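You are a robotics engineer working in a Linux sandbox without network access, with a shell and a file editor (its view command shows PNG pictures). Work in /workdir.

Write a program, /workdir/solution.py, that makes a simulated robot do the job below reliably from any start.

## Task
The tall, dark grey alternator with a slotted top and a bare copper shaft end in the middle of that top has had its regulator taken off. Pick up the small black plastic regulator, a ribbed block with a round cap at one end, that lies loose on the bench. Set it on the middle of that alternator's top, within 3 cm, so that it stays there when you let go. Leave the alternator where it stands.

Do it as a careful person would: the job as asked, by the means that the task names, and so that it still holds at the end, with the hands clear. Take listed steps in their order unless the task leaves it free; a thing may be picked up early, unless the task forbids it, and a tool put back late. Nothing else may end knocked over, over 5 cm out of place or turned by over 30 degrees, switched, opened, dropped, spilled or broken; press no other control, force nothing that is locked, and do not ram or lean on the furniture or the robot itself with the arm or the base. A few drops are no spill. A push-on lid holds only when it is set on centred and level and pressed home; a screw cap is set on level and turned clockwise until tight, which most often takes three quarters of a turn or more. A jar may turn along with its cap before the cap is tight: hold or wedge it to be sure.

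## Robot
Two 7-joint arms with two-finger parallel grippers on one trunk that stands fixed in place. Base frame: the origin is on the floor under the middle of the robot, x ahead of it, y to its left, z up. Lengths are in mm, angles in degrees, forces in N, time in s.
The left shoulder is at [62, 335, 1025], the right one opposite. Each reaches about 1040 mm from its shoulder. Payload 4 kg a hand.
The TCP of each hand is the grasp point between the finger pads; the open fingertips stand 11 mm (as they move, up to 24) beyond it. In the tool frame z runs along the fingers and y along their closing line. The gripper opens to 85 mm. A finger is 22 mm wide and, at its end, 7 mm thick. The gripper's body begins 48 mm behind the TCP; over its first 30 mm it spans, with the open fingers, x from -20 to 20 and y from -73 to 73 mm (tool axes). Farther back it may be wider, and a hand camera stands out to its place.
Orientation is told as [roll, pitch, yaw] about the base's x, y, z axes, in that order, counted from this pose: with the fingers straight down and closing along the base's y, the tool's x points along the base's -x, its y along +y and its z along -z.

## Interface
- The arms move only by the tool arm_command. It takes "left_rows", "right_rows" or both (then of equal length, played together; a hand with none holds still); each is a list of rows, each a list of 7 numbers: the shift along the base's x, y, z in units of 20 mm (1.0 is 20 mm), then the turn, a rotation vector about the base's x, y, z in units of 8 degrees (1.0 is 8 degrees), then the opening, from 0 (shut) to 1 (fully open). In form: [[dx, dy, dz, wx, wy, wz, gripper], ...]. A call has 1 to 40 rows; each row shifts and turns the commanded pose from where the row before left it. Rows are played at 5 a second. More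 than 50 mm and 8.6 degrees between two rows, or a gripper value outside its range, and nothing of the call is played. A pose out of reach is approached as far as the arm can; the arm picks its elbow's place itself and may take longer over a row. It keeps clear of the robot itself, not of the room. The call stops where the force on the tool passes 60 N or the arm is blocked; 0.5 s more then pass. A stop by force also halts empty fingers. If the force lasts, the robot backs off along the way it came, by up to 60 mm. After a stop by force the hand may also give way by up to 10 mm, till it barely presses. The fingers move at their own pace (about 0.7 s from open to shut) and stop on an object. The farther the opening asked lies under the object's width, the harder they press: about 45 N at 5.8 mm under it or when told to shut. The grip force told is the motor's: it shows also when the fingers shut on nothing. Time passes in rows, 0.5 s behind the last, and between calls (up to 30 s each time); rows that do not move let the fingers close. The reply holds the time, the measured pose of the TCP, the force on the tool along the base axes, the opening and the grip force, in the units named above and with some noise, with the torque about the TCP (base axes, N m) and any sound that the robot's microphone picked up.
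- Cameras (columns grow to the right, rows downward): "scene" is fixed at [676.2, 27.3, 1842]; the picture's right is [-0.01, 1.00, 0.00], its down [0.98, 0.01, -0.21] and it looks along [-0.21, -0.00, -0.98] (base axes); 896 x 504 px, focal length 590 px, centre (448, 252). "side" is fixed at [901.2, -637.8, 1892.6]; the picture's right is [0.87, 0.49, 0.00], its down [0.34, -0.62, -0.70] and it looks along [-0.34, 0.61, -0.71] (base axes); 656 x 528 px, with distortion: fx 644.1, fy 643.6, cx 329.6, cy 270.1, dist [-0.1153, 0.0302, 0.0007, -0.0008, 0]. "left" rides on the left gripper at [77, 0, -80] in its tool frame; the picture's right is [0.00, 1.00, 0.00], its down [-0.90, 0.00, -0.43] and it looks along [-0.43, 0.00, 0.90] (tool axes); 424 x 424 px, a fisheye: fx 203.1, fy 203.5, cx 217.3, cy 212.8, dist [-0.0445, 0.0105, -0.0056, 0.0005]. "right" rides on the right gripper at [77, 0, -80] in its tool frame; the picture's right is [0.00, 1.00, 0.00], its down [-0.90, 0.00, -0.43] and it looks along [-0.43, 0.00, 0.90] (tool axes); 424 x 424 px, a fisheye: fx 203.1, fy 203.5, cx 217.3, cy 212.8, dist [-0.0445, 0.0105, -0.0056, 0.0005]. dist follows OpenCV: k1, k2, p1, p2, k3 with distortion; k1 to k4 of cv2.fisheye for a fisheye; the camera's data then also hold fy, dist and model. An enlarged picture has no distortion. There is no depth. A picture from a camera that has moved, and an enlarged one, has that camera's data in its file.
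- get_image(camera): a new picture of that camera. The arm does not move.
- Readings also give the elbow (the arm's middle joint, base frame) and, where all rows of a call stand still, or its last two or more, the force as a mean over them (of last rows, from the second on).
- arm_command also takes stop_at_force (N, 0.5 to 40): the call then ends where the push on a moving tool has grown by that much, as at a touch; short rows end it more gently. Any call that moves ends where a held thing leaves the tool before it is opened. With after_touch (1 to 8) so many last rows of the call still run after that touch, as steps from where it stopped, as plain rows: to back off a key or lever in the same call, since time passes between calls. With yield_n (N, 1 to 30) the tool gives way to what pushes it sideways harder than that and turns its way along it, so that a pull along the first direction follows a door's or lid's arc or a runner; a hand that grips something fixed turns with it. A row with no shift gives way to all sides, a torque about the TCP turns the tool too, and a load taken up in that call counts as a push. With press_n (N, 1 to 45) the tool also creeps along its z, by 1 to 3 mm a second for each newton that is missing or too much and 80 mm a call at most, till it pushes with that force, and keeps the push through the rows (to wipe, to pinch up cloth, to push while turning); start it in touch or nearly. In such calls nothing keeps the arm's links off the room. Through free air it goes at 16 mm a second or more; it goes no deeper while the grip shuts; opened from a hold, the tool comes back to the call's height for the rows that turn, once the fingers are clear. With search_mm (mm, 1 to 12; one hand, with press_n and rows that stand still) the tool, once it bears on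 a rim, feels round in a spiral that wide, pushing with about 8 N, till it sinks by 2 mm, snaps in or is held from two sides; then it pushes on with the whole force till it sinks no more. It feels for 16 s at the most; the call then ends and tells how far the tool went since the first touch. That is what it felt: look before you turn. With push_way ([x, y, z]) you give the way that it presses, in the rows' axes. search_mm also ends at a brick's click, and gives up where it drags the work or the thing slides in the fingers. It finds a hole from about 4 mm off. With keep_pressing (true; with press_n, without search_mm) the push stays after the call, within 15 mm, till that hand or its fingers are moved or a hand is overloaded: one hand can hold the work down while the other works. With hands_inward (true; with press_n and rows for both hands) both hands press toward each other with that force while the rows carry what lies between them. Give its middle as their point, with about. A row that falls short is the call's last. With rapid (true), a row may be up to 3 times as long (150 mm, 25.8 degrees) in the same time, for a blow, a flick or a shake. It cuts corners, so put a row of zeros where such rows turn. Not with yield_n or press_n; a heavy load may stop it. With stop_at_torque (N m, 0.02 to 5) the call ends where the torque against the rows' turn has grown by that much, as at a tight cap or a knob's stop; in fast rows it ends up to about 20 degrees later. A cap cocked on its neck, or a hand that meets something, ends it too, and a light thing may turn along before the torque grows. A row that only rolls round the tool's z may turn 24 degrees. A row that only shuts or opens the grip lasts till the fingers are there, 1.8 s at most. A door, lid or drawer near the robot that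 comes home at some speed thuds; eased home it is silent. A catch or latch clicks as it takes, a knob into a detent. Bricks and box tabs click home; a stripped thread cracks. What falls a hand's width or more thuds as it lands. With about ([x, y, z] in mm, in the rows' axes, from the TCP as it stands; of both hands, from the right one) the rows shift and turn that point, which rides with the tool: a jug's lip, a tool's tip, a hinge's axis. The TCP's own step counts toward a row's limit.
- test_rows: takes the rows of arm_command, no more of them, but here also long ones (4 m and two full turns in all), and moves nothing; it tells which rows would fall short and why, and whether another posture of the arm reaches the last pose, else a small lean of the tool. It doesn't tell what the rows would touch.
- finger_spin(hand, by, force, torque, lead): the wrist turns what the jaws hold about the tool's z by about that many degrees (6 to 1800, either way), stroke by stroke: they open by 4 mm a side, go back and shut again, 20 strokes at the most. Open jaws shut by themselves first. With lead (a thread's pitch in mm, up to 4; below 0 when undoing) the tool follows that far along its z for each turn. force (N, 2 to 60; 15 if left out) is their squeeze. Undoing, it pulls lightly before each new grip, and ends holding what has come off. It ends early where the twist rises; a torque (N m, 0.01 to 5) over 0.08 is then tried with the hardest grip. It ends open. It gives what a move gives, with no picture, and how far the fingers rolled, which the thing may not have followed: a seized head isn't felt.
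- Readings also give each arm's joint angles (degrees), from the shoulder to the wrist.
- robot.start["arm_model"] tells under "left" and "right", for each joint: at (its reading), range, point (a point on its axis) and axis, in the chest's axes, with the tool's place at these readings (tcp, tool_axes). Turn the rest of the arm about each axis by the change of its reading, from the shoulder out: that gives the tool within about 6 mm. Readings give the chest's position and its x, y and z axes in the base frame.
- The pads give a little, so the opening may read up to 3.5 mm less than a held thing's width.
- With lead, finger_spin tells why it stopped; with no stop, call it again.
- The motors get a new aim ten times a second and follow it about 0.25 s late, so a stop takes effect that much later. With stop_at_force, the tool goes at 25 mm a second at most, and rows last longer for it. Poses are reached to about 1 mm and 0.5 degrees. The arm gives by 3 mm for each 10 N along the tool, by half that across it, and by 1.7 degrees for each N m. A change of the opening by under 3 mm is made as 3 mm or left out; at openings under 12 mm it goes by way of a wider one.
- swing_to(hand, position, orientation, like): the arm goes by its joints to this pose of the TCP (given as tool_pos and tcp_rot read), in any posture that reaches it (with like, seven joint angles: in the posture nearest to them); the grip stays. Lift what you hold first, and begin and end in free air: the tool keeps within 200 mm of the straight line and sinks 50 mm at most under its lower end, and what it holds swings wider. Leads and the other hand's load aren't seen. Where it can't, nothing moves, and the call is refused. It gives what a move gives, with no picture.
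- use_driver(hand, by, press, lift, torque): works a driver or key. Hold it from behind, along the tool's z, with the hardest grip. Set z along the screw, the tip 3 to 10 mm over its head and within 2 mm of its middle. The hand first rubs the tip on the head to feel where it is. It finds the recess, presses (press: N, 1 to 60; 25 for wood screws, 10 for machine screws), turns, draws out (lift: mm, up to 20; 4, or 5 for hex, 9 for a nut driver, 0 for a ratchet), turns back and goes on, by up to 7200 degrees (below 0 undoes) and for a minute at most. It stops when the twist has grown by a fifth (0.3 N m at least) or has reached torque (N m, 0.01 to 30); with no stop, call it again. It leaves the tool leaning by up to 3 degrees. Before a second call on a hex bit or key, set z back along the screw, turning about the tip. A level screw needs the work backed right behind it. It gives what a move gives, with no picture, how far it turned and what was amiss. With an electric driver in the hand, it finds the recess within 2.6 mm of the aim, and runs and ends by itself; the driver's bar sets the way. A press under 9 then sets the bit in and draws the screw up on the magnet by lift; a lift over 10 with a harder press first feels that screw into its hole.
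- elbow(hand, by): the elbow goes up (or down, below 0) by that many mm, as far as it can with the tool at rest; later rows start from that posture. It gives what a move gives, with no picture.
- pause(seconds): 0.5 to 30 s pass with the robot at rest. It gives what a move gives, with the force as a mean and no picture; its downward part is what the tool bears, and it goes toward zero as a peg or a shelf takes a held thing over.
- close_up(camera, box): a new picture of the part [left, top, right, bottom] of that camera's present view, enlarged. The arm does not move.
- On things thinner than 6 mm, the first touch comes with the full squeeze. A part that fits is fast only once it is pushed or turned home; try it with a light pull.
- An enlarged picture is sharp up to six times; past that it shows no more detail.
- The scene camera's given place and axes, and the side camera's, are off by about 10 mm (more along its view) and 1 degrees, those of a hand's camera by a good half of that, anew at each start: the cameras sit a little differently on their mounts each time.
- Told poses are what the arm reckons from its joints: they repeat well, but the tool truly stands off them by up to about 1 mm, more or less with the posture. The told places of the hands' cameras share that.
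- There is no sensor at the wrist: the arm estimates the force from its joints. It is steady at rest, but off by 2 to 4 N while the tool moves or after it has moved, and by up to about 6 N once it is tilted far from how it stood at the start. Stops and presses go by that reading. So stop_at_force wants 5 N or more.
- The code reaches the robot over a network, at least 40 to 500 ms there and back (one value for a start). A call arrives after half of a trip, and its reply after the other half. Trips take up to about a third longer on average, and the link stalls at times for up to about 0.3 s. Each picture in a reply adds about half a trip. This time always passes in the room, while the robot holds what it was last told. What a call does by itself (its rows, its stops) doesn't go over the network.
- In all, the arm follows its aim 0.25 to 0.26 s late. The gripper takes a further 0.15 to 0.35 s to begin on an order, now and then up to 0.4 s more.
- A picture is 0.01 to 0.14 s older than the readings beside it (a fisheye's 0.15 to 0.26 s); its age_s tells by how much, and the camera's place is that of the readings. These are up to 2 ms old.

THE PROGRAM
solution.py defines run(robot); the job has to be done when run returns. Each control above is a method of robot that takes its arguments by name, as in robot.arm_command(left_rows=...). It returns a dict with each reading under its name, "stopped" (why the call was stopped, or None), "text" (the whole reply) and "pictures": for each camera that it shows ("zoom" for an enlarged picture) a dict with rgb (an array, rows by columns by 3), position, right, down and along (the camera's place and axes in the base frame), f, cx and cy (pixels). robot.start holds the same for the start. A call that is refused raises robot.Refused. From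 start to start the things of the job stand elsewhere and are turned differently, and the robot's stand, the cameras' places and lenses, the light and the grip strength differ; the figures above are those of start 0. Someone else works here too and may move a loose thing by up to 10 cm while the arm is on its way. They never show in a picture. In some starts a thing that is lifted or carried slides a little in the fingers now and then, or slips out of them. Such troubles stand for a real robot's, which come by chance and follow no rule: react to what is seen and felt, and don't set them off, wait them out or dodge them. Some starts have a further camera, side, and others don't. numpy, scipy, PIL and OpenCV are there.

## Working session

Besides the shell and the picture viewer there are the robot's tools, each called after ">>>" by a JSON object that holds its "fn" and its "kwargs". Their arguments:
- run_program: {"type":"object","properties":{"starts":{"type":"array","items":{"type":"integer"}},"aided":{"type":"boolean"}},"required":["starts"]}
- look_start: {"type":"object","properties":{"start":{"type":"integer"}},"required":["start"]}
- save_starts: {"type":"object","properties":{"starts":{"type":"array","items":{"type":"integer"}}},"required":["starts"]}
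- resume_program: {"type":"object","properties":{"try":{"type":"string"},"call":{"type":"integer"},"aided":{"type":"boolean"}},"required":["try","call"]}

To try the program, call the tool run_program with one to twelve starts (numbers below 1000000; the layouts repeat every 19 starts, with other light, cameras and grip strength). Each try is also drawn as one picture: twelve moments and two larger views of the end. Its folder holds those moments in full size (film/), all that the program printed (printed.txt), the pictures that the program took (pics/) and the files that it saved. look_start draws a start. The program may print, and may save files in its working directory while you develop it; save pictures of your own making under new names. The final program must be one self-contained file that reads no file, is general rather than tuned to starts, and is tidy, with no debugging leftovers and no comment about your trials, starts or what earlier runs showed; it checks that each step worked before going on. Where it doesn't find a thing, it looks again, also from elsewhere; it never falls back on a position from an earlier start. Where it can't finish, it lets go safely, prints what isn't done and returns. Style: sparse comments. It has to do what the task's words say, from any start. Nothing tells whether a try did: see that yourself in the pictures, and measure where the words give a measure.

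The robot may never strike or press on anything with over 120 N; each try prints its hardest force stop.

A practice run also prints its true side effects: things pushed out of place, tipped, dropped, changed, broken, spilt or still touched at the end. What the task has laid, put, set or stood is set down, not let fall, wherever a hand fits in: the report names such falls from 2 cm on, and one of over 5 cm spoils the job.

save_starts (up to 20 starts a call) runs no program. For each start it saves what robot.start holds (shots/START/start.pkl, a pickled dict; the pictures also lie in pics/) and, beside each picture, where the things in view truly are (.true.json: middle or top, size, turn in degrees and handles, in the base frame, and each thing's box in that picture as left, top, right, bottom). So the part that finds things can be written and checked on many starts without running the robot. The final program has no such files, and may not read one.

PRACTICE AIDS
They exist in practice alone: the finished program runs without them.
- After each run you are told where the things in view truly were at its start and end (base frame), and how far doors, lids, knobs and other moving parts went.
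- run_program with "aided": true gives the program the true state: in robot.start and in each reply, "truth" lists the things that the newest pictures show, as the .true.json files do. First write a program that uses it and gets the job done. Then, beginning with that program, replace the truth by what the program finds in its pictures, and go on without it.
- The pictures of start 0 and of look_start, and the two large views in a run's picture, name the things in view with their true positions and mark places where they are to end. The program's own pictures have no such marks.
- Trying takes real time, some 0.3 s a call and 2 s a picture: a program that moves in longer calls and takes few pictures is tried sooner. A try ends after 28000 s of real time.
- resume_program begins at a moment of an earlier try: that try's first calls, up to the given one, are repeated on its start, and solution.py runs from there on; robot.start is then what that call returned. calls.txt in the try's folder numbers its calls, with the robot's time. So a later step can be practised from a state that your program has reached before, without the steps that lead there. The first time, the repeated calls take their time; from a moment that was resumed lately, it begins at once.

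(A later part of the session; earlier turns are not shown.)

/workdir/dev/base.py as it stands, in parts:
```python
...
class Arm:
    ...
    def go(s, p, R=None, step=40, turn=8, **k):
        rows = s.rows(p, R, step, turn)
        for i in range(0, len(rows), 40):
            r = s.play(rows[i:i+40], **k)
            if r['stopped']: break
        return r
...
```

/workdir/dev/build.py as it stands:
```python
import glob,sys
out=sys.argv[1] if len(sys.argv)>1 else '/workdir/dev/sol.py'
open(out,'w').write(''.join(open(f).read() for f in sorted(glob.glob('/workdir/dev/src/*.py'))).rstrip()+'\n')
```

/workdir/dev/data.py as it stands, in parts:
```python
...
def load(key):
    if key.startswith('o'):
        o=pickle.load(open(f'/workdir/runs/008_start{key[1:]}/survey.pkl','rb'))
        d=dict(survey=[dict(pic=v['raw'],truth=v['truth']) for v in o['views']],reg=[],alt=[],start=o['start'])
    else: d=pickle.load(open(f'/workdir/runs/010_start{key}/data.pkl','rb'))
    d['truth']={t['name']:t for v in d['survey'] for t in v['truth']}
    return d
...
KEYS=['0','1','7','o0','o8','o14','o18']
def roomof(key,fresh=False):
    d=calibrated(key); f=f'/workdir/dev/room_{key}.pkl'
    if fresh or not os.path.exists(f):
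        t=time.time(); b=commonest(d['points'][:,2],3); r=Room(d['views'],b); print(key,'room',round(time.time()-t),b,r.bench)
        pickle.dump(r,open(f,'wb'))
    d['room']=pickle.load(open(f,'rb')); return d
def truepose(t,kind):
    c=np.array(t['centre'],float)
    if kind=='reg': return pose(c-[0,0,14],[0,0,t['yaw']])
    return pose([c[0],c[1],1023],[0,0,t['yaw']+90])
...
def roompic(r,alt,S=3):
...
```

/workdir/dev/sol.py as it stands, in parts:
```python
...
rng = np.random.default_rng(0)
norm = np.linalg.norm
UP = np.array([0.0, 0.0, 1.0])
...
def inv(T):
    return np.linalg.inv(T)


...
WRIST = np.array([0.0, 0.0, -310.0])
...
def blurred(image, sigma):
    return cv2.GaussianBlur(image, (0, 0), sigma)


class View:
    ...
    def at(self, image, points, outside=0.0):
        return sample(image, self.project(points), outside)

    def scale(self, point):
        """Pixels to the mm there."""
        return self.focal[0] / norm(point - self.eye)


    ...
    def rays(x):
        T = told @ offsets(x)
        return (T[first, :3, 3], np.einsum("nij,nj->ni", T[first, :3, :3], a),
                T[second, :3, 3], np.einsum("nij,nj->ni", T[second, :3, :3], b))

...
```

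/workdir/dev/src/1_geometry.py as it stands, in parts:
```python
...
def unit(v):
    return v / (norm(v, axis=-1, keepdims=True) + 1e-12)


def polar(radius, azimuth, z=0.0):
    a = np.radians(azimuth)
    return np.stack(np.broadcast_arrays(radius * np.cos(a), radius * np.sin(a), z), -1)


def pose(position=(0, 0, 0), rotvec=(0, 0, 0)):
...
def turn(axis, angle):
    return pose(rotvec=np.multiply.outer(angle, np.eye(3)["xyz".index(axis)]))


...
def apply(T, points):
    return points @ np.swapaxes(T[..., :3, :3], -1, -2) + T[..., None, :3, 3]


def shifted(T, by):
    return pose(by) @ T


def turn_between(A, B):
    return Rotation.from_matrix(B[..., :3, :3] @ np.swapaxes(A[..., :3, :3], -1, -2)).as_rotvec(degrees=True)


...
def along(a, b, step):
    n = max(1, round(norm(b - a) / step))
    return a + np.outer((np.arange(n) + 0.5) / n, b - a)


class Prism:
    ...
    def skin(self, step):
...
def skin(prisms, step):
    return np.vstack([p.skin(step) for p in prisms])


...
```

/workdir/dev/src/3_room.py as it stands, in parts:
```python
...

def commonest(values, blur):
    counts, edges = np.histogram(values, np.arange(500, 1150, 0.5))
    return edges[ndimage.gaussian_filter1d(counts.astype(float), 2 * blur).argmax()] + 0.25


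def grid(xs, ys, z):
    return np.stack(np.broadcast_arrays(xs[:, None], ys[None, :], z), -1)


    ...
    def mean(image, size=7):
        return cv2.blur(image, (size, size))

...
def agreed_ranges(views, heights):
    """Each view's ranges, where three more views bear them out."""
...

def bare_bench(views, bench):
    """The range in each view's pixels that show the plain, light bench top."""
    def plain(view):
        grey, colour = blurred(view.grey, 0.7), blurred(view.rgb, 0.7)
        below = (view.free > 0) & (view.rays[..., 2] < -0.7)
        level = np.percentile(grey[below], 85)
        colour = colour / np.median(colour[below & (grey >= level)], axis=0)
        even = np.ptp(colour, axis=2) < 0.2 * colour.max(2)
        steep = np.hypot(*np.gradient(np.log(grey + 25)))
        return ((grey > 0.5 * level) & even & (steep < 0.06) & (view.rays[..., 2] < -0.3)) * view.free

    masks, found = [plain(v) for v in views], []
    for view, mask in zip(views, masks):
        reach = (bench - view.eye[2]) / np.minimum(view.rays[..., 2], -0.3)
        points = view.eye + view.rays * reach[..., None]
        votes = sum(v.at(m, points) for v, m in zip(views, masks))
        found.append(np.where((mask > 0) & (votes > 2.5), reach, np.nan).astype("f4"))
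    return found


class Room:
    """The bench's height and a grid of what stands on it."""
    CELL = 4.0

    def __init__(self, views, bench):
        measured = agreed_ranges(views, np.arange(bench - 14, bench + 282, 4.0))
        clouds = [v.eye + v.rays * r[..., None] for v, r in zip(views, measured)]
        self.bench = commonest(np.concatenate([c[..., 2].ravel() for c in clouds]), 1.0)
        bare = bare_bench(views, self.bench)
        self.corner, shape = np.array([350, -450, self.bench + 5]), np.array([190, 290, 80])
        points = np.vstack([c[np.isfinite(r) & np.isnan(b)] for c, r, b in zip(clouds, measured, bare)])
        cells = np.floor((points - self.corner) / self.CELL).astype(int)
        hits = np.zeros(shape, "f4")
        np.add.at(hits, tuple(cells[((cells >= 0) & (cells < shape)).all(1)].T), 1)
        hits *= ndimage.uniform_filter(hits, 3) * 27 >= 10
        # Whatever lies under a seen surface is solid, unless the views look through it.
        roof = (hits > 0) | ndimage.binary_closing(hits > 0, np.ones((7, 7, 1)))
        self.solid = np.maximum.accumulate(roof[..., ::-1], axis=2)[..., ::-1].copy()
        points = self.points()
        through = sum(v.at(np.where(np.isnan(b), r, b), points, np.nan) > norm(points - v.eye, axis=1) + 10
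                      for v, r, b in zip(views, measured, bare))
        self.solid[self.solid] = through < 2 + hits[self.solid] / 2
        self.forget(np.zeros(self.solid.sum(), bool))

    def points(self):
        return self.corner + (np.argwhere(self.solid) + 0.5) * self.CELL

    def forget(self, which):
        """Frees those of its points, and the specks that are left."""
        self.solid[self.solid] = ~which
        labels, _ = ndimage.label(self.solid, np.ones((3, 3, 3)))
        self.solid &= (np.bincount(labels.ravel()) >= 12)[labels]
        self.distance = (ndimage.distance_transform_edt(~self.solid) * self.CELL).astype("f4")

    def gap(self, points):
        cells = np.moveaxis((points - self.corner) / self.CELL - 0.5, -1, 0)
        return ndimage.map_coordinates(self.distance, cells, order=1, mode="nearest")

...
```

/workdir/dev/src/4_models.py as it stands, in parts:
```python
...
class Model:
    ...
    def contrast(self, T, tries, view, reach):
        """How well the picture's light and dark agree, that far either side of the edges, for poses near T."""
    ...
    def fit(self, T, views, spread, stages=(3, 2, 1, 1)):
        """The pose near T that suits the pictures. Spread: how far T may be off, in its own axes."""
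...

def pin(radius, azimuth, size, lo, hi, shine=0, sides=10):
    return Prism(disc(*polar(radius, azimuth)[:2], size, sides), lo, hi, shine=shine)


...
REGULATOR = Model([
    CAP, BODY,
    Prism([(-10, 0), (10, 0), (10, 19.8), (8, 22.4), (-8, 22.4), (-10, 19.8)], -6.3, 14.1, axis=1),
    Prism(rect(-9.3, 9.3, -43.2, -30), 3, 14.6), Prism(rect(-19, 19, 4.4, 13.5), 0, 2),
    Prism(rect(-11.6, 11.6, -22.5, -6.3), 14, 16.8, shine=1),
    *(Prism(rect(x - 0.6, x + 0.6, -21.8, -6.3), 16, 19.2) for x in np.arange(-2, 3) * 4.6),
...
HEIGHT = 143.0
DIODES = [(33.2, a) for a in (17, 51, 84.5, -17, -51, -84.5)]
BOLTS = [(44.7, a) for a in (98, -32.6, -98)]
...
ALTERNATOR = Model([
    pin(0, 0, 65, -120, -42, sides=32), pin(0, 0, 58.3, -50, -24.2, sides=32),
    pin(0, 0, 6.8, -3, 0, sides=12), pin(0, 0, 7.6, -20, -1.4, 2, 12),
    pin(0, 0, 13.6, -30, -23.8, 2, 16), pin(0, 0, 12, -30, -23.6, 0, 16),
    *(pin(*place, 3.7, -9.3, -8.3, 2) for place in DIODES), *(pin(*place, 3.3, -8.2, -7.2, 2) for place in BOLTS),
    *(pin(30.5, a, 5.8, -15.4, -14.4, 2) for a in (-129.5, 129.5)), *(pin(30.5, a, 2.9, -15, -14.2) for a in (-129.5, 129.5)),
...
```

View /workdir/pics/a.png

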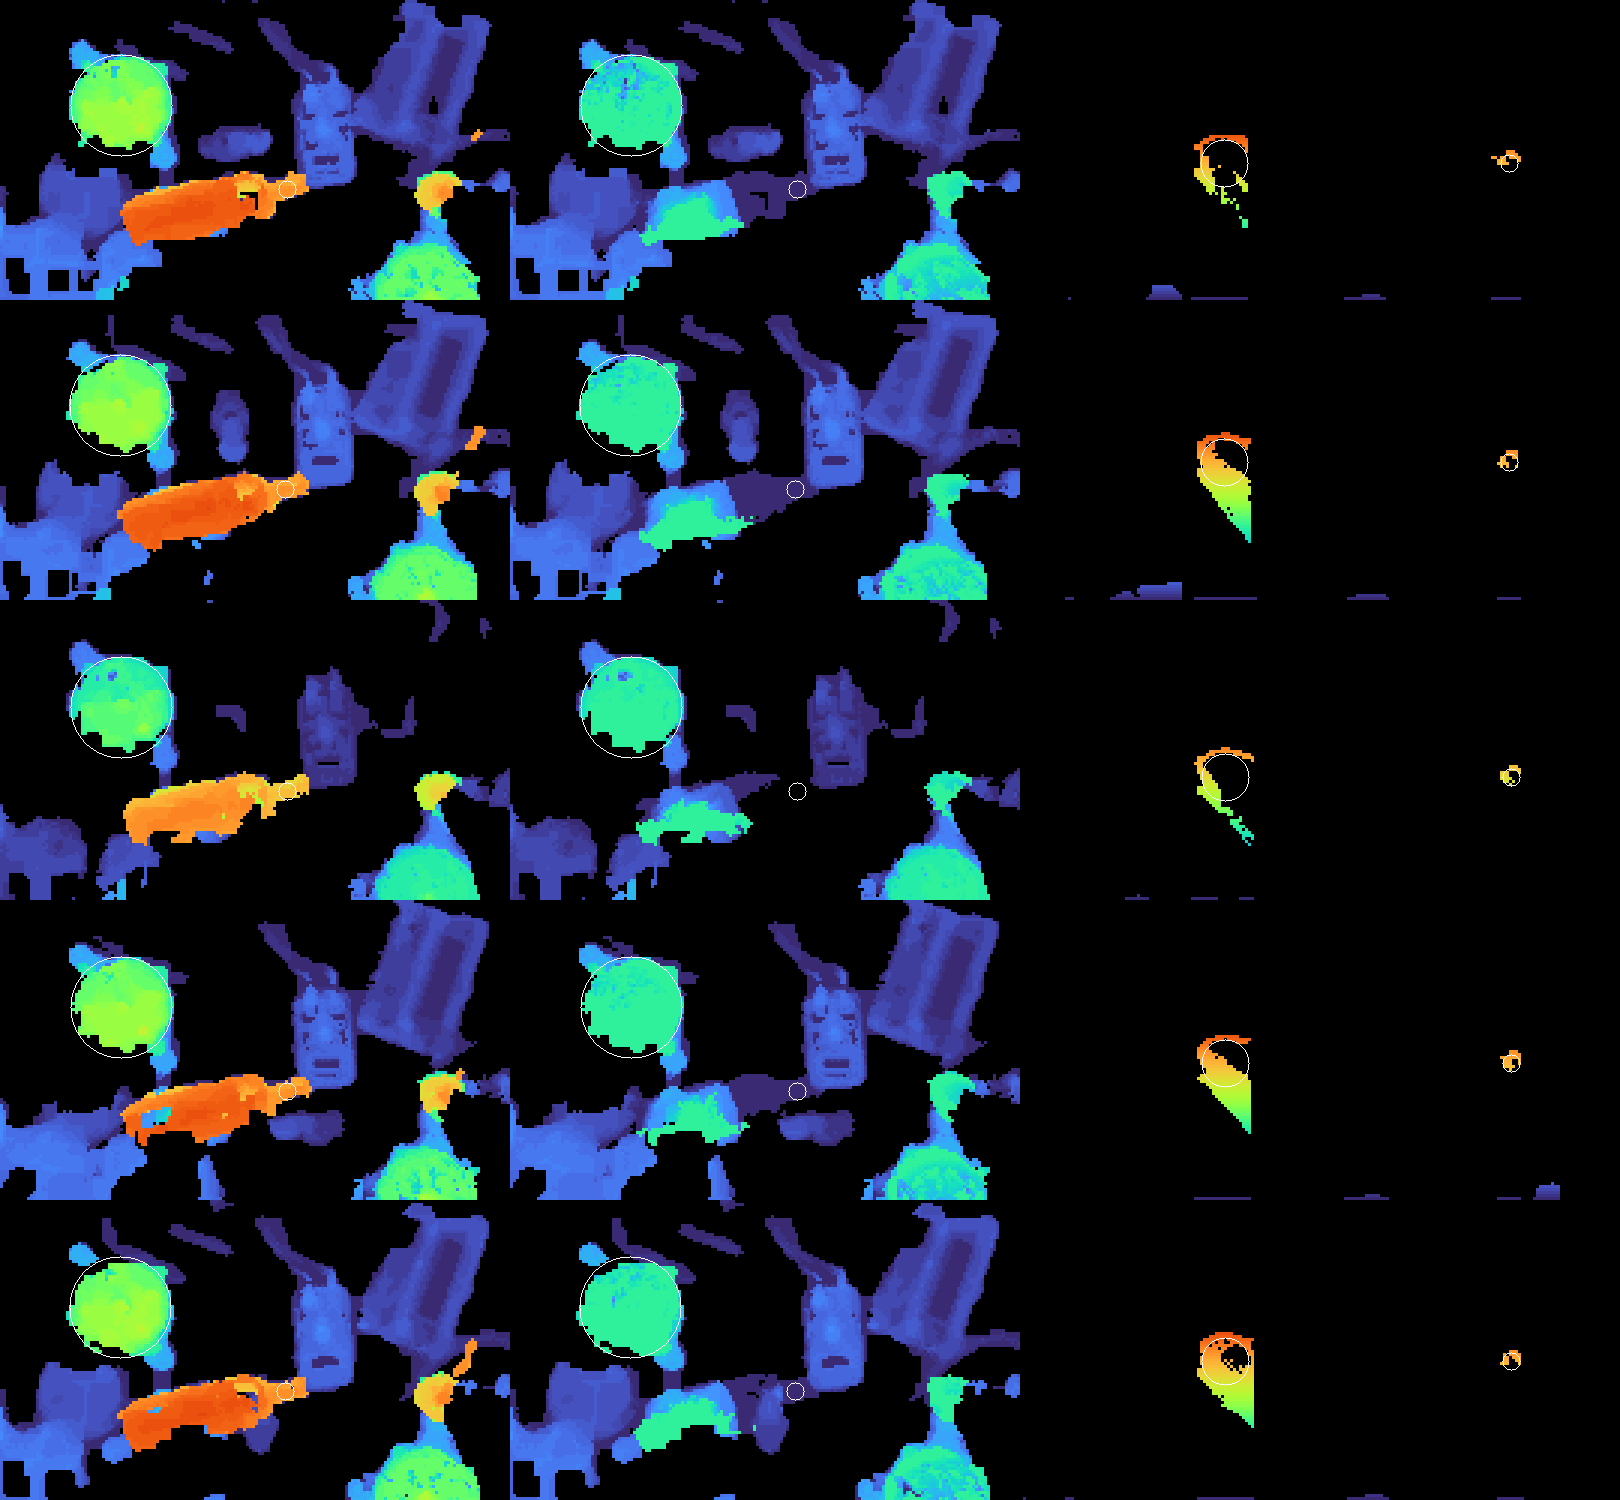

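```bash
cd /workdir; python3 - <<'EOF'
p='dev/src/3_room.py'; s=open(p).read()
a=s.index('def commonest'); b=s.index('def grid')
s=s[:a]+s[b:]
a=s.index('def bare_bench'); b=s.index('    def points(self)')
s=s[:a]+'''def plain(view):
    """The pixels that look like the bare bench top: light, even and without colour."""
    grey, colour = blurred(view.grey, 0.7), blurred(view.rgb, 0.7)
    below = (view.free > 0) & (view.rays[..., 2] < -0.7)
    level = np.percentile(grey[below], 85)
    colour = colour / np.median(colour[below & (grey >= level)], axis=0)
    neutral = np.ptp(colour, axis=2) < 0.2 * colour.max(2)
    even = np.hypot(*np.gradient(np.log(grey + 25))) < 0.06
    return ((grey > 0.5 * level) & neutral & even & (view.rays[..., 2] < -0.3)) * view.free


def bare_ranges(views, masks, bench):
    """Each view's ranges to the bench top, where it and two more see that bare."""
    found = []
    for view, mask in zip(views, masks):
        reach = (bench - view.eye[2]) / np.minimum(view.rays[..., 2], -0.3)
        votes = sum(v.at(m, view.eye + view.rays * reach[..., None]) for v, m in zip(views, masks))
        found.append(np.where((mask > 0) & (votes > 2.5), reach, np.nan).astype("f4"))
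    return found


class Room:
    """The bench's height and a grid of what stands on it."""
    CELL = 4.0

    def __init__(self, views, heights):
        lowest = np.percentile(heights[heights > np.median(heights) - 200], 5)
        measured = agreed_ranges(views, np.arange(lowest - 20, lowest + 280, 4.0))
        clouds = [v.eye + v.rays * r[..., None] for v, r in zip(views, measured)]
        masks = [plain(v) for v in views]
        levels = np.concatenate([c[(m > 0) & np.isfinite(r), 2] for c, m, r in zip(clouds, masks, measured)])
        counts, edges = np.histogram(levels, np.arange(lowest - 20, lowest + 20, 0.5))
        self.bench = edges[ndimage.gaussian_filter1d(counts.astype(float), 2).argmax()] + 0.25
        bare = bare_ranges(views, masks, self.bench)

        self.corner, shape = np.array([350, -450, self.bench + 5]), np.array([190, 290, 80])
        points = np.vstack([c[np.isfinite(r) & np.isnan(b)] for c, r, b in zip(clouds, measured, bare)])
        hits = self.counted(points, shape)
        hits *= ndimage.uniform_filter(hits, 3) * 27 >= 10
        # Whatever lies under a seen surface is solid, unless the views look through it.
        roof = (hits > 0) | ndimage.binary_closing(hits > 0, np.ones((7, 7, 1)))
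        self.solid = np.maximum.accumulate(roof[..., ::-1], axis=2)[..., ::-1].copy()
        points = self.points()
        through = sum(v.at(np.where(np.isnan(b), r - 10, b), points, np.nan) > norm(points - v.eye, axis=1)
                      for v, r, b in zip(views, measured, bare))
        support = ndimage.maximum_filter1d(hits, 5, axis=2, origin=-2)
        self.solid[self.solid] = through < 2 + support[self.solid] / 2
        self.update()

    def counted(self, points, shape):
        cells = np.floor((points - self.corner) / self.CELL).astype(int)
        counts = np.zeros(shape, "f4")
        np.add.at(counts, tuple(cells[((cells >= 0) & (cells < shape)).all(1)].T), 1)
        return counts

'''+s[b:]
a=s.index('    def forget'); b=s.index('    def gap(self')
s=s[:a]+'''    def update(self):
        labels, _ = ndimage.label(self.solid, np.ones((3, 3, 3)))
        self.solid &= (np.bincount(labels.ravel()) >= 12)[labels]
        self.distance = (ndimage.distance_transform_edt(~self.solid) * self.CELL).astype("f4")

    def replace(self, T, prisms, margin, others=()):
        """Frees the cells about the prisms at pose T, and fills in the others."""
        self.solid[self.solid] = gap(prisms, apply(inv(T), self.points())) > margin
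        if others:
            self.solid |= self.counted(apply(T, skin(others, 3)), self.solid.shape) > 0
        self.update()

'''+s[b:]
s+='''    def shows(self, view, point):
        """Whether nothing hides the point from that view."""
        sight = along(point + 35 * unit(view.eye - point), view.eye, 5)
        return view.at(view.free, point[None])[0] > 0.9 and self.gap(sight).min() > 3

'''
s=s.replace(".max(2)\n\n    def shows",".max(2)\n\n    def shows")
open(p,'w').write(s)
p='dev/src/4_models.py'; s=open(p).read()
s=s.replace('''

def pin(''','''
    def search(self, T, views, spread):
        """Like fit, but from several likely poses. Returns the best one and its score."""
        off = rng.uniform(-1.5, 1.5, (1500, 6)) * spread
        tries = T @ pose(off[:, :3], off[:, 3:])
        order = np.argsort(-sum(self.contrast(T, tries, view, 2.5) for view in views))
        found = [self.fit(start, views, spread) for start in (T, *tries[order[:3]])]
        scores = [self.score(each, views) for each in found]
        best = np.argmax(np.add(scores, [0.02, 0, 0, 0]))
        return found[best], scores[best]


def pin(''')
open(p,'w').write(s)
p='dev/data.py'; s=open(p).read()
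s=s.replace("b=commonest(d['points'][:,2],3); r=Room(d['views'],b); print(key,'room',round(time.time()-t),b,r.bench)","r=Room(d['views'],d['points'][:,2]); print(key,'room',round(time.time()-t),r.bench)")
open(p,'w').write(s)
EOF
cat > dev/src/5_finding.py <<'EOF'

# Finding the parts

def peaks(score, apart, count):
    places = np.argwhere((score == ndimage.maximum_filter(score, apart)) & (score > 0))
    return places[np.argsort(-score[tuple(places.T)])[:count]]


def best_views(room, views, point, count):
    return sorted((v for v in views if room.shows(v, point)), key=lambda v: norm(v.eye - point))[:count]


def dark_with_copper(T, views):
    """Whether the top at T is darker than the bench, and its shaft redder than that top."""
    top, shaft = apply(T, polar(45, np.arange(120, 241, 4), -24)), apply(T, polar(7.5, np.arange(0, 360, 15), -6))
    dark, red = [], []
    for view in views:
        grey, copper = np.median(view.at(view.rgb, top), axis=0) + 1, view.at(view.rgb, shaft) + 1
        dark.append(grey.mean() / np.percentile(view.grey[view.free > 0], 90))
        red.append(np.percentile(copper[:, 0] / copper[:, 2], 75) * grey[2] / grey[0])
    print('   dark', np.median(dark), 'red', np.median(red))
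    return np.median(dark) < 0.65 and np.median(red) > 1.1


def find_alternator(room, views):
    """The tall round top that shows the rectifier's pattern about a copper shaft, or None."""
    tops = room.tops()
    radius = room.CELL * norm(np.indices((51, 51)) - 25, axis=0)
    inner, outer = radius < 50, (radius > 80) & (radius < 100)
    plateau = (cv2.filter2D((np.abs(tops - HEIGHT + 17) < 24).astype("f4"), -1, inner / inner.sum())
               - cv2.filter2D((tops > HEIGHT - 40).astype("f4"), -1, outer / outer.sum()))
    spots = np.array([polar(*place, -8) for place in DIODES + BOLTS])
    offsets = np.stack(np.meshgrid(*[np.arange(-21, 22, 3)] * 2, [-4, 0, 4]), -1).reshape(-1, 1, 3)
    found = []
    for cell in peaks(plateau - 0.3, 25, 4):
        middle = np.r_[room.corner[:2] + (cell + 0.5) * room.CELL, room.bench + HEIGHT]
        near = best_views(room, views, middle, 6)
        if len(near) < 2:
            continue
        tries = (pose(middle + offsets[:, 0])[:, None] @ turn("z", np.arange(0, 360, 5.0))).reshape(-1, 4, 4)
        points, shine = apply(tries, spots), 0
        for view in near:
            k = view.scale(middle)
            shine += np.tanh(view.at(blurred(view.log, 2.5 * k) - blurred(view.log, 6 * k), points) / 0.3).mean(1)
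        T = ALTERNATOR.fit(tries[shine.argmax()], near, [4, 4, 4, 0.01, 0.01, 4], (1, 1, 1))
        print('  alt', plateau[tuple(cell)], shine.max() / len(near), T[:3, 3], ALTERNATOR.score(T, near))
        if dark_with_copper(T, near):
            found.append((ALTERNATOR.score(T, near), T))
    score, T = max(found, key=lambda f: f[0], default=(0, None))
    return T if score > 0.2 else None


RESTS = [np.eye(4)]
REGULATOR_SKIN = skin(REGULATOR.parts, 2.5)


def footprint(T, cell, size=55):
    image = np.zeros((size, size), "u1")
    for part in REGULATOR.parts:
        if not part.shine:
            corners = apply(T, part.corners)[:, 1::-1] / cell + size // 2
            cv2.fillConvexPoly(image, cv2.convexHull(np.round(8 * corners).astype("i4")), 1, shift=3)
    return image


def regulator_guesses(room, views, count):
    """Poses at which the bench, seen from above, has a dark patch of the regulator's shape."""
    cell = 2.5
    xs, ys = np.arange(400, 1050, cell), np.arange(-400, 650, cell)
    points = grid(xs, ys, room.bench + 12)
    seen = np.array([v.at(np.where(v.free > 0, v.log - np.percentile(v.log, 90), np.nan).astype("f4"), points, np.nan)
                     for v in views])
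    known = np.isfinite(seen).sum(0)
    light = np.take_along_axis(np.sort(seen, axis=0), (0.75 * known).astype(int)[None], 0)[0]
    light = np.clip(np.nan_to_num(light, nan=-0.7), -1.2, -0.2).astype("f4")
    poses = [turn("z", yaw) @ rest for rest in RESTS for yaw in range(0, 360, 10)]
    scores = []
    for T in poses:
        inner = footprint(T, cell)
        outer = cv2.dilate(inner, cv2.getStructuringElement(cv2.MORPH_ELLIPSE, (9, 9))) - inner
        scores.append(cv2.filter2D(light, -1, outer / outer.sum() - inner / inner.sum()))
    scores = np.array(scores)
    return [shifted(poses[scores[:, i, j].argmax()], [xs[i], ys[j], room.bench]) for i, j in peaks(scores.max(0), 15, count)]


def find_regulator(room, views):
    """Likely poses of the regulator on the bench, the best first, with their scores."""
    found = []
    for guess in regulator_guesses(room, views, 4):
        near = best_views(room, views, guess[:3, 3] + 15 * UP, 4)
        if near:
            for T in (guess, shifted(turn("z", 180) @ shifted(guess, -guess[:3, 3]), guess[:3, 3])):
                found.append(REGULATOR.search(T, near, [5, 5, 1.5, 0.01, 0.01, 10]))
    return sorted(found, key=lambda f: -f[1])

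EOF
rm -f dev/room_*.pkl
cat > /tmp/t.py <<'EOF'
import sys; sys.path.insert(0,'/workdir/dev')
from data import *
ims=[]
for k in KEYS:
    d=roomof(k); r=d['room']
    if k[0]!='o' or k=='o14': ims.append(roompic(r,np.array(d['truth']['dirty alternator']['centre'])))
    t=time.time(); A=find_alternator(r,d['views']); A0=truepose(d['truth']['dirty alternator'],'alt')
    print(k,'ALT',None if A is None else (A[:3,3]-A0[:3,3],turn_between(A0,A)),round(time.time()-t,1))
    t=time.time(); F=find_regulator(r,d['views']); T0=truepose(d['truth']['spare regulator'],'reg')
    print(k,'REG',[(np.round(T[:3,3]-T0[:3,3],1).tolist(),round(turn_between(T0,T)[2],1).item(),round(s,2)) for T,s in F[:4]],round(time.time()-t,1))
cv2.imwrite('pics/a.png',np.vstack(ims))
EOF
python3 /tmp/t.py
```

```text
0 room 25 882.6752447589937
  alt 0.98773 0.7521146 [ 674.04   -8.35 1025.95] 0.5101287961006165
   dark 0.5858097 red 1.2291722
  alt 0.98773 0.7181464 [ 674.05   -8.34 1025.95] 0.5102784633636475
   dark 0.5855104 red 1.2280085
  alt 0.98773 0.7290004 [ 674.06   -8.36 1025.81] 0.5105751156806946
   dark 0.5860607 red 1.229534
  alt 0.98773 0.75566864 [ 674.04   -8.35 1025.95] 0.5101287961006165
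   dark 0.5858097 red 1.2291722
0 ALT (array([-0.94, -0.36,  2.81]), array([-0.  , -0.  , -0.03])) 3.9
0 REG [([-204.7, 410.8, 1.6], 152.5, 0.26), ([-200.7, 362.7, 3.2], -25.8, 0.26), ([-208.3, 468.1, 5.2], 23.9, 0.17), ([-196.2, 366.4, 2.7], 167.3, 0.17)] 4.9
1 room 24 881.528953332595
  alt 0.99591 0.20984215 [1004.55 -148.6  1010.86] 0.004648969974368811
   dark 0.6377889 red 1.0912116
  alt 0.99591 0.20418938 [1007.44 -149.5  1009.13] 0.016384750604629517
   dark 0.5881231 red 1.0890495
  alt 0.993865 0.74673265 [ 675.49  -58.41 1024.49] 0.5232663154602051
   dark 0.55376923 red 1.3798969
  alt 0.993865 0.759618 [ 675.45  -58.38 1024.65] 0.522219717502594
   dark 0.5532348 red 1.3790476
1 ALT (array([ 0.49, -0.41,  1.49]), array([-0.  , -0.  , -0.06])) 5.6
1 REG [([-192.2, 513.6, 1.5], -49.6, 0.2), ([-171.8, 400.6, 1.6], 91.0, 0.18), ([-183.7, 404.7, 1.9], -66.4, 0.17), ([-213.6, 546.4, 3.8], -53.7, 0.14)] 6.8
7 room 27 880.8417708705499
  alt 0.9888961 0.7230792 [ 725.07   -6.78 1024.47] 0.5266826748847961
   dark 0.59178174 red 1.3493207
  alt 0.98159504 0.37370014 [1034.29 -311.32 1015.89] 0.1253940463066101
   dark 1.0359397 red 0.9849024
  alt 0.95467836 0.31712064 [ 986.91  390.53 1012.36] 0.03787009045481682
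   dark 0.5470836 red 1.185102
  alt 0.7795716 0.19050561 [1050.54  -95.75 1006.16] 0.004079101141542196
   dark 0.7320838 red 1.0383
7 ALT (array([0.07, 1.22, 1.47]), array([-0.  , -0.  , -0.09])) 3.9
7 REG [([-214.9, 497.5, 2.1], 17.5, 0.28), ([-215.8, 496.7, 4.0], -169.2, 0.26), ([-208.0, 372.1, -0.8], 149.9, 0.19), ([-203.0, 370.9, 0.7], -28.0, 0.18)] 6.3
cal 7.0847814083099365
o0 room 27 882.5260406458247
  alt 0.993865 0.73006743 [ 674.56   -8.26 1025.86] 0.5144994854927063
   dark 0.59349364 red 1.3091259
  alt 0.97955006 0.1719026 [ 992.31  -95.99 1021.48] -0.02167796529829502
   dark 0.6180074 red 1.0457768
  alt 0.97955006 0.16869129 [ 998.86  -98.46 1018.24] -0.03099403716623783
   dark 0.58219874 red 1.0448127
  alt 0.97955006 0.17097382 [ 992.13  -95.46 1021.44] -0.021557852625846863
   dark 0.60415864 red 1.03987
o0 ALT (array([-0.44, -0.26,  2.86]), array([-0. , -0. , -0.1])) 3.6
o0 REG [([-200.6, 362.2, 1.7], -25.4, 0.28), ([-203.8, 407.8, 0.3], 152.9, 0.24), ([-202.6, 399.6, 0.8], -25.0, 0.22), ([-270.7, 348.7, 3.7], 97.8, 0.16)] 5.3
cal 4.510714292526245
o8 room 24 880.1620750086306
  alt 0.99795496 0.6615544 [ 625.03 -107.03 1023.78] 0.46058931946754456
   dark 0.5014693 red 1.4068301
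  alt 0.99795496 0.68509245 [ 625.04 -107.08 1023.63] 0.4605693817138672
   dark 0.5024031 red 1.4187137
  alt 0.99795496 0.69771034 [ 625.05 -107.08 1023.64] 0.46059349179267883
   dark 0.50264096 red 1.4166002
  alt 0.99795496 0.67053485 [ 625.05 -107.08 1023.64] 0.46058300137519836
   dark 0.50264096 red 1.4167192
o8 ALT (array([0.05, 0.92, 0.64]), array([-0.  , -0.  , -0.13])) 4.2
o8 REG [([-185.8, 439.2, -0.1], -83.0, 0.23), ([-181.0, 434.9, -0.3], 84.6, 0.23), ([-201.6, 537.9, 1.0], -51.2, 0.2), ([-209.6, 377.4, 2.9], -21.7, 0.18)] 6.9
o14 room 23 881.8971491825776
  alt 0.98100305 0.647135 [ 727.28 -108.49 1024.01] 0.3991621434688568
   dark 0.54538465 red 1.3820766
  alt 0.9319054 0.24907053 [ 961.7   283.45 1024.64] 0.07551031559705734
   dark 0.72863257 red 1.2317
  alt 0.9319054 0.25397527 [ 963.65  283.95 1022.57] 0.07586979866027832
   dark 0.729128 red 1.2116046
  alt 0.68845296 0.16921961 [1038.24 -183.55 1014.57] 0.04977669194340706
   dark 0.5872035 red 0.8493277
o14 ALT (array([ 2.28, -0.49,  1.01]), array([-0.  , -0.  ,  0.33])) 3.8
o14 REG [([-304.7, 509.5, 0.8], 14.2, 0.33), ([-447.8, 242.4, 1.4], 72.1, 0.17), ([-298.7, 492.8, -0.6], -178.4, 0.17), ([-328.8, 429.8, 0.4], 92.2, 0.17)] 6.3
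o18 room 27 880.467311431175
  alt 0.993865 0.75084305 [ 625.73  -58.5  1024.02] 0.5042828321456909
   dark 0.55015814 red 1.392312
  alt 0.99182004 0.18164921 [ 958.44 -148.79 1009.94] -0.013281692750751972
   dark 0.62173796 red 1.0185027
  alt 0.94887525 0.34659556 [ 928.41 -355.49 1021.08] 0.11780748516321182
   dark 1.0163879 red 1.0366466
  alt 0.9330445 0.26760098 [ 890.31  333.99 1017.95] 0.04655491188168526
   dark 0.52376634 red 1.0166245
o18 ALT (array([ 0.73, -0.5 ,  1.02]), array([-0.  , -0.  ,  0.02])) 3.7
o18 REG [([0.2, -0.6, -0.5], -0.8, 0.63), ([-3.1, -0.7, -0.4], 179.4, 0.26), ([-286.8, 404.5, 0.3], 90.6, 0.25), ([-306.6, 515.5, 1.5], 140.8, 0.23)] 6.4
```

```bash
cd /workdir; cat > /tmp/t.py <<'EOF'
import sys; sys.path.insert(0,'/workdir/dev')
from data import *
ims=[]
for k in ('0','o14'):
    d=roomof(k); room=d['room']; views=d['views']
    cell = 2.5
    xs, ys = np.arange(400, 1050, cell), np.arange(-400, 650, cell)
    points = grid(xs, ys, room.bench + 12)
    seen = np.array([v.at(np.where(v.free > 0, v.log - np.percentile(v.log, 90), np.nan).astype("f4"), points, np.nan) for v in views])
    known = np.isfinite(seen).sum(0)
    light = np.take_along_axis(np.sort(seen, axis=0), (0.75 * known).astype(int)[None], 0)[0]
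    ims.append(cv2.resize(np.clip(np.nan_to_num(light,nan=-2)*128+230,0,255).astype('u1'),None,fx=2,fy=2))
    c=d['truth']['spare regulator']['centre']; i,j=int((c[0]-400)/cell),int((c[1]+400)/cell); print(light[i,j-24:j+25:3])
cv2.imwrite('pics/a.png',np.hstack(ims))
EOF
python3 /tmp/t.py
```

```text
[ 0.1   0.07  0.02 -0.61 -0.66 -0.6  -0.36 -0.41 -0.18 -0.19 -0.52 -0.6  -0.56 -0.57 -0.34 -0.03  0.03]
[ 0.14  0.12 -0.01 -0.67 -0.57 -0.7  -0.74 -0.36 -0.36 -0.57 -0.47 -0.47 -0.69 -0.72 -0.08  0.05  0.08]
```

View /workdir/pics/a.png

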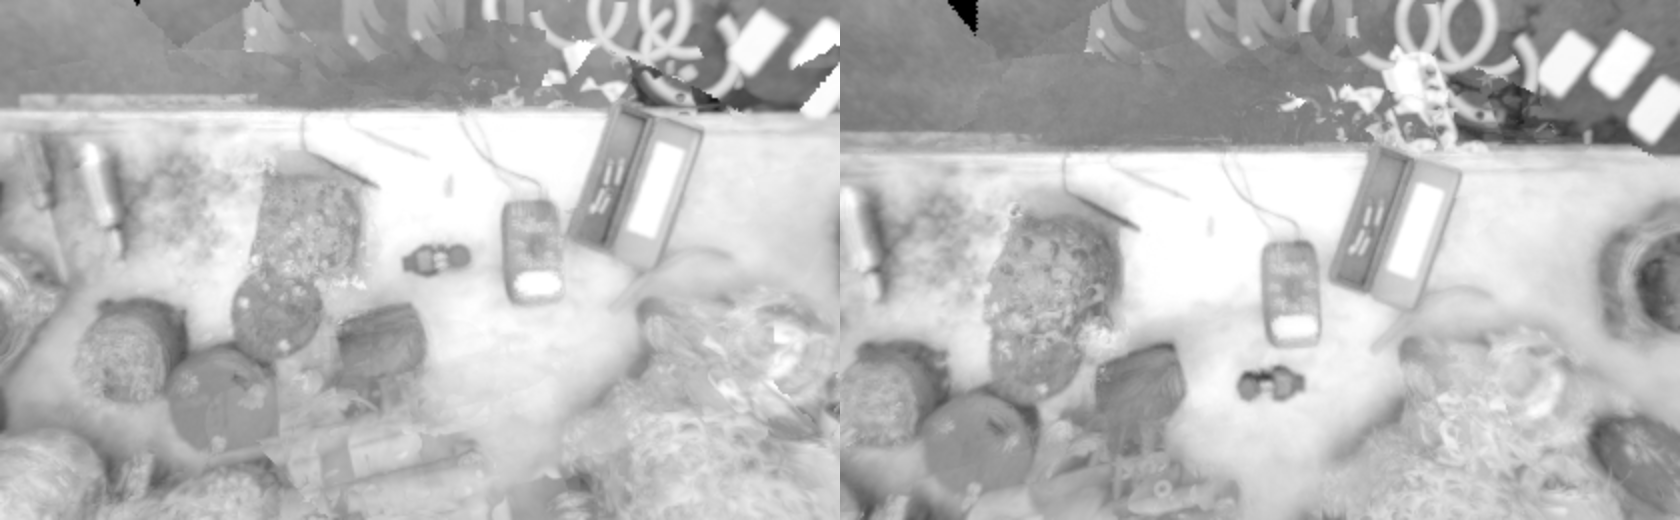

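```bash
cd /workdir; python3 - <<'EOF'
p='dev/src/5_finding.py'; s=open(p).read()
s=s.replace('''    light = np.clip(np.nan_to_num(light, nan=-0.7), -1.2, -0.2).astype("f4")
''','''    light = cv2.morphologyEx(np.clip(np.nan_to_num(light, nan=-0.3), -0.6, 0.1), cv2.MORPH_OPEN, np.ones((4, 4)))
''').replace("np.ones((4, 4))","np.ones((5, 5))")
s=s.replace('''        scores.append(cv2.filter2D(light, -1, outer / outer.sum() - inner / inner.sum()))
''','''        inner, outer = inner / inner.sum() / 2, outer / outer.sum() / 2
        spread = cv2.filter2D(light ** 2, -1, outer + inner) - cv2.filter2D(light, -1, outer + inner) ** 2
        scores.append(cv2.filter2D(light, -1, outer - inner) / np.sqrt(np.abs(spread) + 0.1 ** 2))
''')
s=s.replace("peaks(plateau - 0.3, 25, 4)","peaks(blurred(plateau, 2) - 0.3, 25, 6)")
s=s.replace("    print('   dark', np.median(dark), 'red', np.median(red))\n","").replace("np.median(dark) < 0.65","np.median(dark) < 0.8")
s=s.replace("        print('  alt', plateau[tuple(cell)], shine.max() / len(near), T[:3, 3], ALTERNATOR.score(T, near))\n","")
s=s.replace("return T if score > 0.2 else None","return T if score > 0.25 else None")
s=s.replace("    return [shifted(poses[scores","    print([round(float(scores[:,i,j].max()),2) for i, j in peaks(scores.max(0), 15, count)])\n    return [shifted(poses[scores")
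open(p,'w').write(s)
EOF
python3 /tmp/t.py >/dev/null; cat > /tmp/t.py <<'EOF'
import sys; sys.path.insert(0,'/workdir/dev')
from data import *
ims=[]
for k in KEYS:
    d=roomof(k); r=d['room']
    if k[0]!='o' or k=='o14': ims.append(roompic(r,np.array(d['truth']['dirty alternator']['centre'])))
    t=time.time(); A=find_alternator(r,d['views']); A0=truepose(d['truth']['dirty alternator'],'alt')
    print(k,'ALT',None if A is None else (A[:3,3]-A0[:3,3],turn_between(A0,A)[2]),round(time.time()-t,1))
    t=time.time(); F=find_regulator(r,d['views']); T0=truepose(d['truth']['spare regulator'],'reg')
    print(k,'REG',[(np.round(T[:3,3]-T0[:3,3],1).tolist(),round(turn_between(T0,T)[2],1).item(),round(s,2)) for T,s in F[:3]],round(time.time()-t,1))
cv2.imwrite('pics/a.png',np.vstack(ims))
EOF
python3 /tmp/t.py
```

```text
0 ALT (array([-0.93, -0.36,  2.82]), np.float64(-0.03668830298536016)) 3.5
[0.78, 0.61, 0.56, 0.55]
0 REG [([-1.3, -0.5, 1.9], -0.6, 0.52), ([-1.8, 6.2, 2.3], 171.7, 0.26), ([-85.1, -396.6, 3.2], -79.4, 0.16)] 7.9
1 ALT (array([ 0.45, -0.38,  1.64]), np.float64(-0.052551684120885366)) 3.8
[0.72, 0.61, 0.53, 0.53]
1 REG [([0.2, -0.7, 0.6], 0.1, 0.62), ([3.6, -0.5, 1.8], -179.6, 0.28), ([-84.5, -391.3, 1.3], 35.8, 0.27)] 7.1
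7 ALT (array([0.07, 1.22, 1.49]), np.float64(-0.08344735634113602)) 3.8
[0.84, 0.6, 0.54, 0.54]
7 REG [([-0.0, 2.0, 0.6], 0.2, 0.67), ([-5.7, 3.4, 0.3], 178.3, 0.32), ([-70.6, -380.0, 1.4], -150.7, 0.19)] 8.3
o0 ALT (array([-0.43, -0.27,  2.83]), np.float64(-0.10705546848317574)) 3.8
[0.79, 0.63, 0.58, 0.56]
o0 REG [([-1.0, -0.7, 1.7], -0.6, 0.52), ([-1.8, 5.7, 1.8], 173.2, 0.26), ([-324.3, 289.8, 2.6], -99.9, 0.15)] 8.8
o8 ALT (array([0.05, 0.93, 0.66]), np.float64(-0.13705776543476197)) 5.6
[0.76, 0.57, 0.54, 0.53]
o8 REG [([-0.6, 0.8, -0.5], -0.6, 0.56), ([3.8, 1.2, 0.7], 179.2, 0.29), ([-186.9, 439.1, 0.6], -83.0, 0.24)] 7.6
o14 ALT (array([ 2.28, -0.47,  0.97]), np.float64(0.22481069009014196)) 3.1
[0.78, 0.57, 0.54, 0.53]
o14 REG [([1.0, 0.0, 1.1], 0.8, 0.52), ([-303.9, 507.1, 1.5], 13.2, 0.3), ([1.3, -4.5, 1.7], -171.5, 0.29)] 7.2
o18 ALT (array([ 0.75, -0.52,  0.91]), np.float64(-0.001758545270308841)) 4.7
[0.79, 0.54, 0.54, 0.53]
o18 REG [([0.2, -0.6, -0.5], -0.8, 0.63), ([-0.6, -0.8, -0.8], 179.0, 0.28), ([-289.9, 403.7, 0.7], 102.5, 0.23)] 7.7
```

```bash
cd /workdir; cat > /tmp/t.py <<'EOF'
import sys; sys.path.insert(0,'/workdir/dev')
from data import *
d=load('0'); print(d['start']['arm_model']['left']); print([k for k in d['start']])
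S=np.array([62,335,1025.])
for v in d['survey']:
    T=pose(v['p']); T[:3,:3]=v['R']
    W=apply(T,WRIST[None])[0]; D=norm(W-S); u=(W-S)/D; a=(D*D+421**2-314**2)/(2*D); n=unit(UP-u*u[2]); E=S+u*a+n*np.sqrt(max(421**2-a*a,0))
    f=unit(W-E)@T[:3,:3]
    print(round(D),v['q'],round(np.degrees(np.arccos(f[2]))),round(np.degrees(np.arctan2(f[1],f[0]))))
EOF
python3 /tmp/t.py
cat dev/base.py > solution.py; cat >> solution.py <<'EOF'
def run(robot):
    a = Arm(robot, 'left')
    for rows in ([[5,0,0,0,0,0,1]], [[5,0,0,0,0,0,1],[30,0,0,0,0,0,1],[-30,0,0,0,0,0,1]], [[0,0,0,0,0,-10,1]], [[0,0,0,0,0,30,1],[0,-14,0,0,0,0,1]]):
        r = robot.test_rows(left_rows=rows); print({k:v for k,v in r.items() if k!='truth'})
    r = a.go([900,100,1250]); print(r['text'], r['stopped'])
EOF
```

```text
{'at': [24.52, 0.29, -2.81, 68.47, 0.13, 111.24, 153.01], 'range': [[-175.0, 175.0], [-126.0, 126.0], [-175.0, 175.0], [2.0, 145.0], [-175.0, 175.0], [-117.0, 117.0], [-175.0, 175.0]], 'point': [[60.0, 330.0, -128.4], [62.2, 334.9, 0.0], [65.8, 340.3, 210.4], [63.9, 334.2, 420.8], [233.5, 239.3, 496.3], [321.2, 193.8, 534.7], [321.2, 194.0, 367.2]], 'axis': [[0.0, 0.0, -1.0], [0.415, 0.9098, 0.0], [0.0046, -0.0021, 1.0], [0.4591, 0.8884, -0.0002], [0.8281, -0.4278, 0.3624], [0.4583, 0.8888, 0.0019], [0.0009, 0.0017, -1.0]], 'slides': [False, False, False, False, False, False, False], 'tcp': [321.4, 194.2, 225.2], 'tool_axes': [[-1.0, 0.0051, -0.0009], [0.0051, 1.0, 0.0017], [0.0009, 0.0017, -1.0]]}
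['stopped', 'text', 'clock', 'left_tool_pos', 'left_tcp_rot', 'left_ft_force', 'left_moment', 'left_grip_width', 'left_grasp_force', 'left_joint angles', 'left_elbow', 'right_tool_pos', 'right_tcp_rot', 'right_ft_force', 'right_moment', 'right_grip_width', 'right_grasp_force', 'right_joint angles', 'right_elbow', 'chest position', 'chest axes', 'truth', 'pictures', 'arm_model']
722 [37.8, 39.3, -5.7, 23.0, 17.8, 93.1, 153.6] 94 -154
651 [36.1, 22.5, 0.6, 56.3, 21.2, 76.0, 138.7] 76 -138
687 [19.1, 26.9, -2.8, 42.2, 8.3, 92.0, 160.2] 92 -160
612 [-2.8, 15.3, -16.3, 67.4, 7.1, 65.4, 175.4] 65 -179
712 [21.8, 34.4, -3.9, 29.0, 12.4, 93.3, 98.7] 93 -99
705 [26.9, 34.4, -4.2, 33.3, 6.4, 87.7, 71.2] 88 -72
691 [17.2, 25.6, 5.8, 40.3, 0.1, 102.3, 27.7] 102 -26
680 [34.4, 29.3, 4.0, 45.5, -1.5, 73.4, -1.5] 74 3
680 [27.1, 28.7, 6.6, 45.4, -2.1, 76.1, -2.4] 76 5
675 [27.2, 27.6, 15.8, 47.7, 0.2, 76.5, -14.9] 77 20
697 [26.1, 32.8, 24.7, 38.2, -0.5, 86.2, -47.8] 87 55
686 [29.4, 27.2, 27.7, 43.3, -10.3, 92.3, -88.6] 92 97
```

>>> {"fn": "run_program", "kwargs": {"starts": [7], "aided": true}}

```text
start 7: the program ran to its end; ended at 3 s after 5 calls; force stops 0; side effects: none; picture: runs/011_start7/film.png
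truly, at the start (base frame, mm): spare regulator middle [762.0, 128.0, 894.0], turned 79.0 degrees; dirty alternator middle [725.0, -8.0, 956.0], turned -78.0 degrees; red test probe middle [634.0, 101.0, 885.0], turned -22.0 degrees; red test lead middle [602.0, 135.0, 831.0]
truly, at the end (base frame, mm): spare regulator middle [762.0, 128.0, 894.0], turned 79.0 degrees; dirty alternator middle [725.0, -8.0, 956.0], turned -78.0 degrees; wrench socket middle [837.0, 213.0, 1070.0], turned to 0.0 degrees (shut 0.0, open 360.0); red test probe middle [634.0, 101.0, 885.0], turned -22.0 degrees; black test probe middle [669.0, 39.0, 885.0], turned -26.0 degrees; cordless impact wrench middle [870.0, 93.0, 1013.0], turned 105.0 degrees; multimeter dial middle [753.0, 262.0, 915.0], turned to 0.0 degrees (shut -100.0, open 100.0); red test lead middle [602.0, 135.0, 831.0]; digital multimeter middle [762.0, 263.0, 901.0], turned -86.0 degrees; cross bit middle [663.0, 360.0, 890.0], turned -103.0 degrees; red tool tin middle [671.0, 362.0, 892.0], turned -19.0 degrees; flat bit middle [702.0, 346.0, 890.0], turned -114.0 degrees; black test lead middle [602.0, 104.0, 806.0]; cross bit middle [663.0, 374.0, 890.0], turned -105.0 degrees; flat bit middle [701.0, 357.0, 890.0], turned -117.0 degrees; red spray button middle [827.0, 434.0, 1079.0], slid to -0.0 (shut 0.0, open 2.0)
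truly, parts that move: wrench socket turns from 0 (shut) to 360 (open) degrees: 0 at the start, 0 to 0 on the way, 0 at the end; multimeter dial turns from -100 (shut) to 100 (open) degrees: 0 at the start, 0 to 0 on the way, 0 at the end; red spray button slides from 0 (shut) to 2 (open) mm: -0 at the start, -0 to -0 on the way, -0 at the end
{'stopped': None, 'text': 'every row is in reach', 'every row is in reach': '', 'pictures': {}}
{'stopped': None, 'text': 'left hand would fall short: row 2, 3 (row 2: joint 6 at its end (1 is at the shoulder); short by 448.0 mm and 0.0 degrees; another posture of the arm reaches the last pose)', 'left hand would fall short': 'row 2, 3 (row 2: joint 6 at its end (1 is at the shoulder); short by 448.0 mm and 0.0 degrees; another posture of the arm reaches the last pose)', 'pictures': {}}
{'stopped': None, 'text': 'every row is in reach', 'every row is in reach': '', 'pictures': {}}
{'stopped': None, 'text': 'left hand would fall short: row 2 (row 2: the arm would meet the other arm; short by 85.0 mm and 0.0 degrees; no clear posture reaches the last pose from here; it does with the tool turned by [-15.0, -26.0, 0.0] degrees about the base axes)', 'left hand would fall short': 'row 2 (row 2: the arm would meet the other arm; short by 85.0 mm and 0.0 degrees; no clear posture reaches the last pose from here; it does with the tool turned by [-15.0, -26.0, 0.0] degrees about the base axes)', 'pictures': {}}
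clock: 2.6
left_tool_pos: [547.9, 143.7, 1208.3]
left_tcp_rot: [-0.1, -0.6, 0.1]
left_ft_force: [-1.5, -0.1, -1.1]
left_moment: [-0.03, -0.42, 0.09]
left_grip_width: 85.1
left_grasp_force: 0.1
left_joint angles: [19.3, 35.2, -5.4, 26.7, 3.7, 117.5, 157.9]
left_elbow: [290.1, 255.0, 1368.8]
left hand out of reach, approached as far as the arm can: row 6 (row 6: joint 6 at its end (1 is at the shoulder); short by 15.0 mm and 1.0 degrees)
right_tool_pos: [357.2, -117.4, 1210.5]
right_tcp_rot: [0.0, -0.1, 0.0]
right_ft_force: [0.3, -0.3, -0.4]
right_moment: [0.08, 0.03, 0.07]
right_grip_width: 85.1
right_grasp_force: 0.1
right_joint angles: [33.2, 8.4, -2.8, 67.1, 0.4, 104.4, 144.2]
right_elbow: [113.9, -301.1, 1441.0]
left joints allow a turn about the tool's z of: [20.0, -340.0]
chest position: [0.2, -0.2, 1024.8]
chest axes: [[1.0, -0.0001, 0.0], [0.0001, 1.0, 0.0], [0.0, 0.0, 1.0]] None
```

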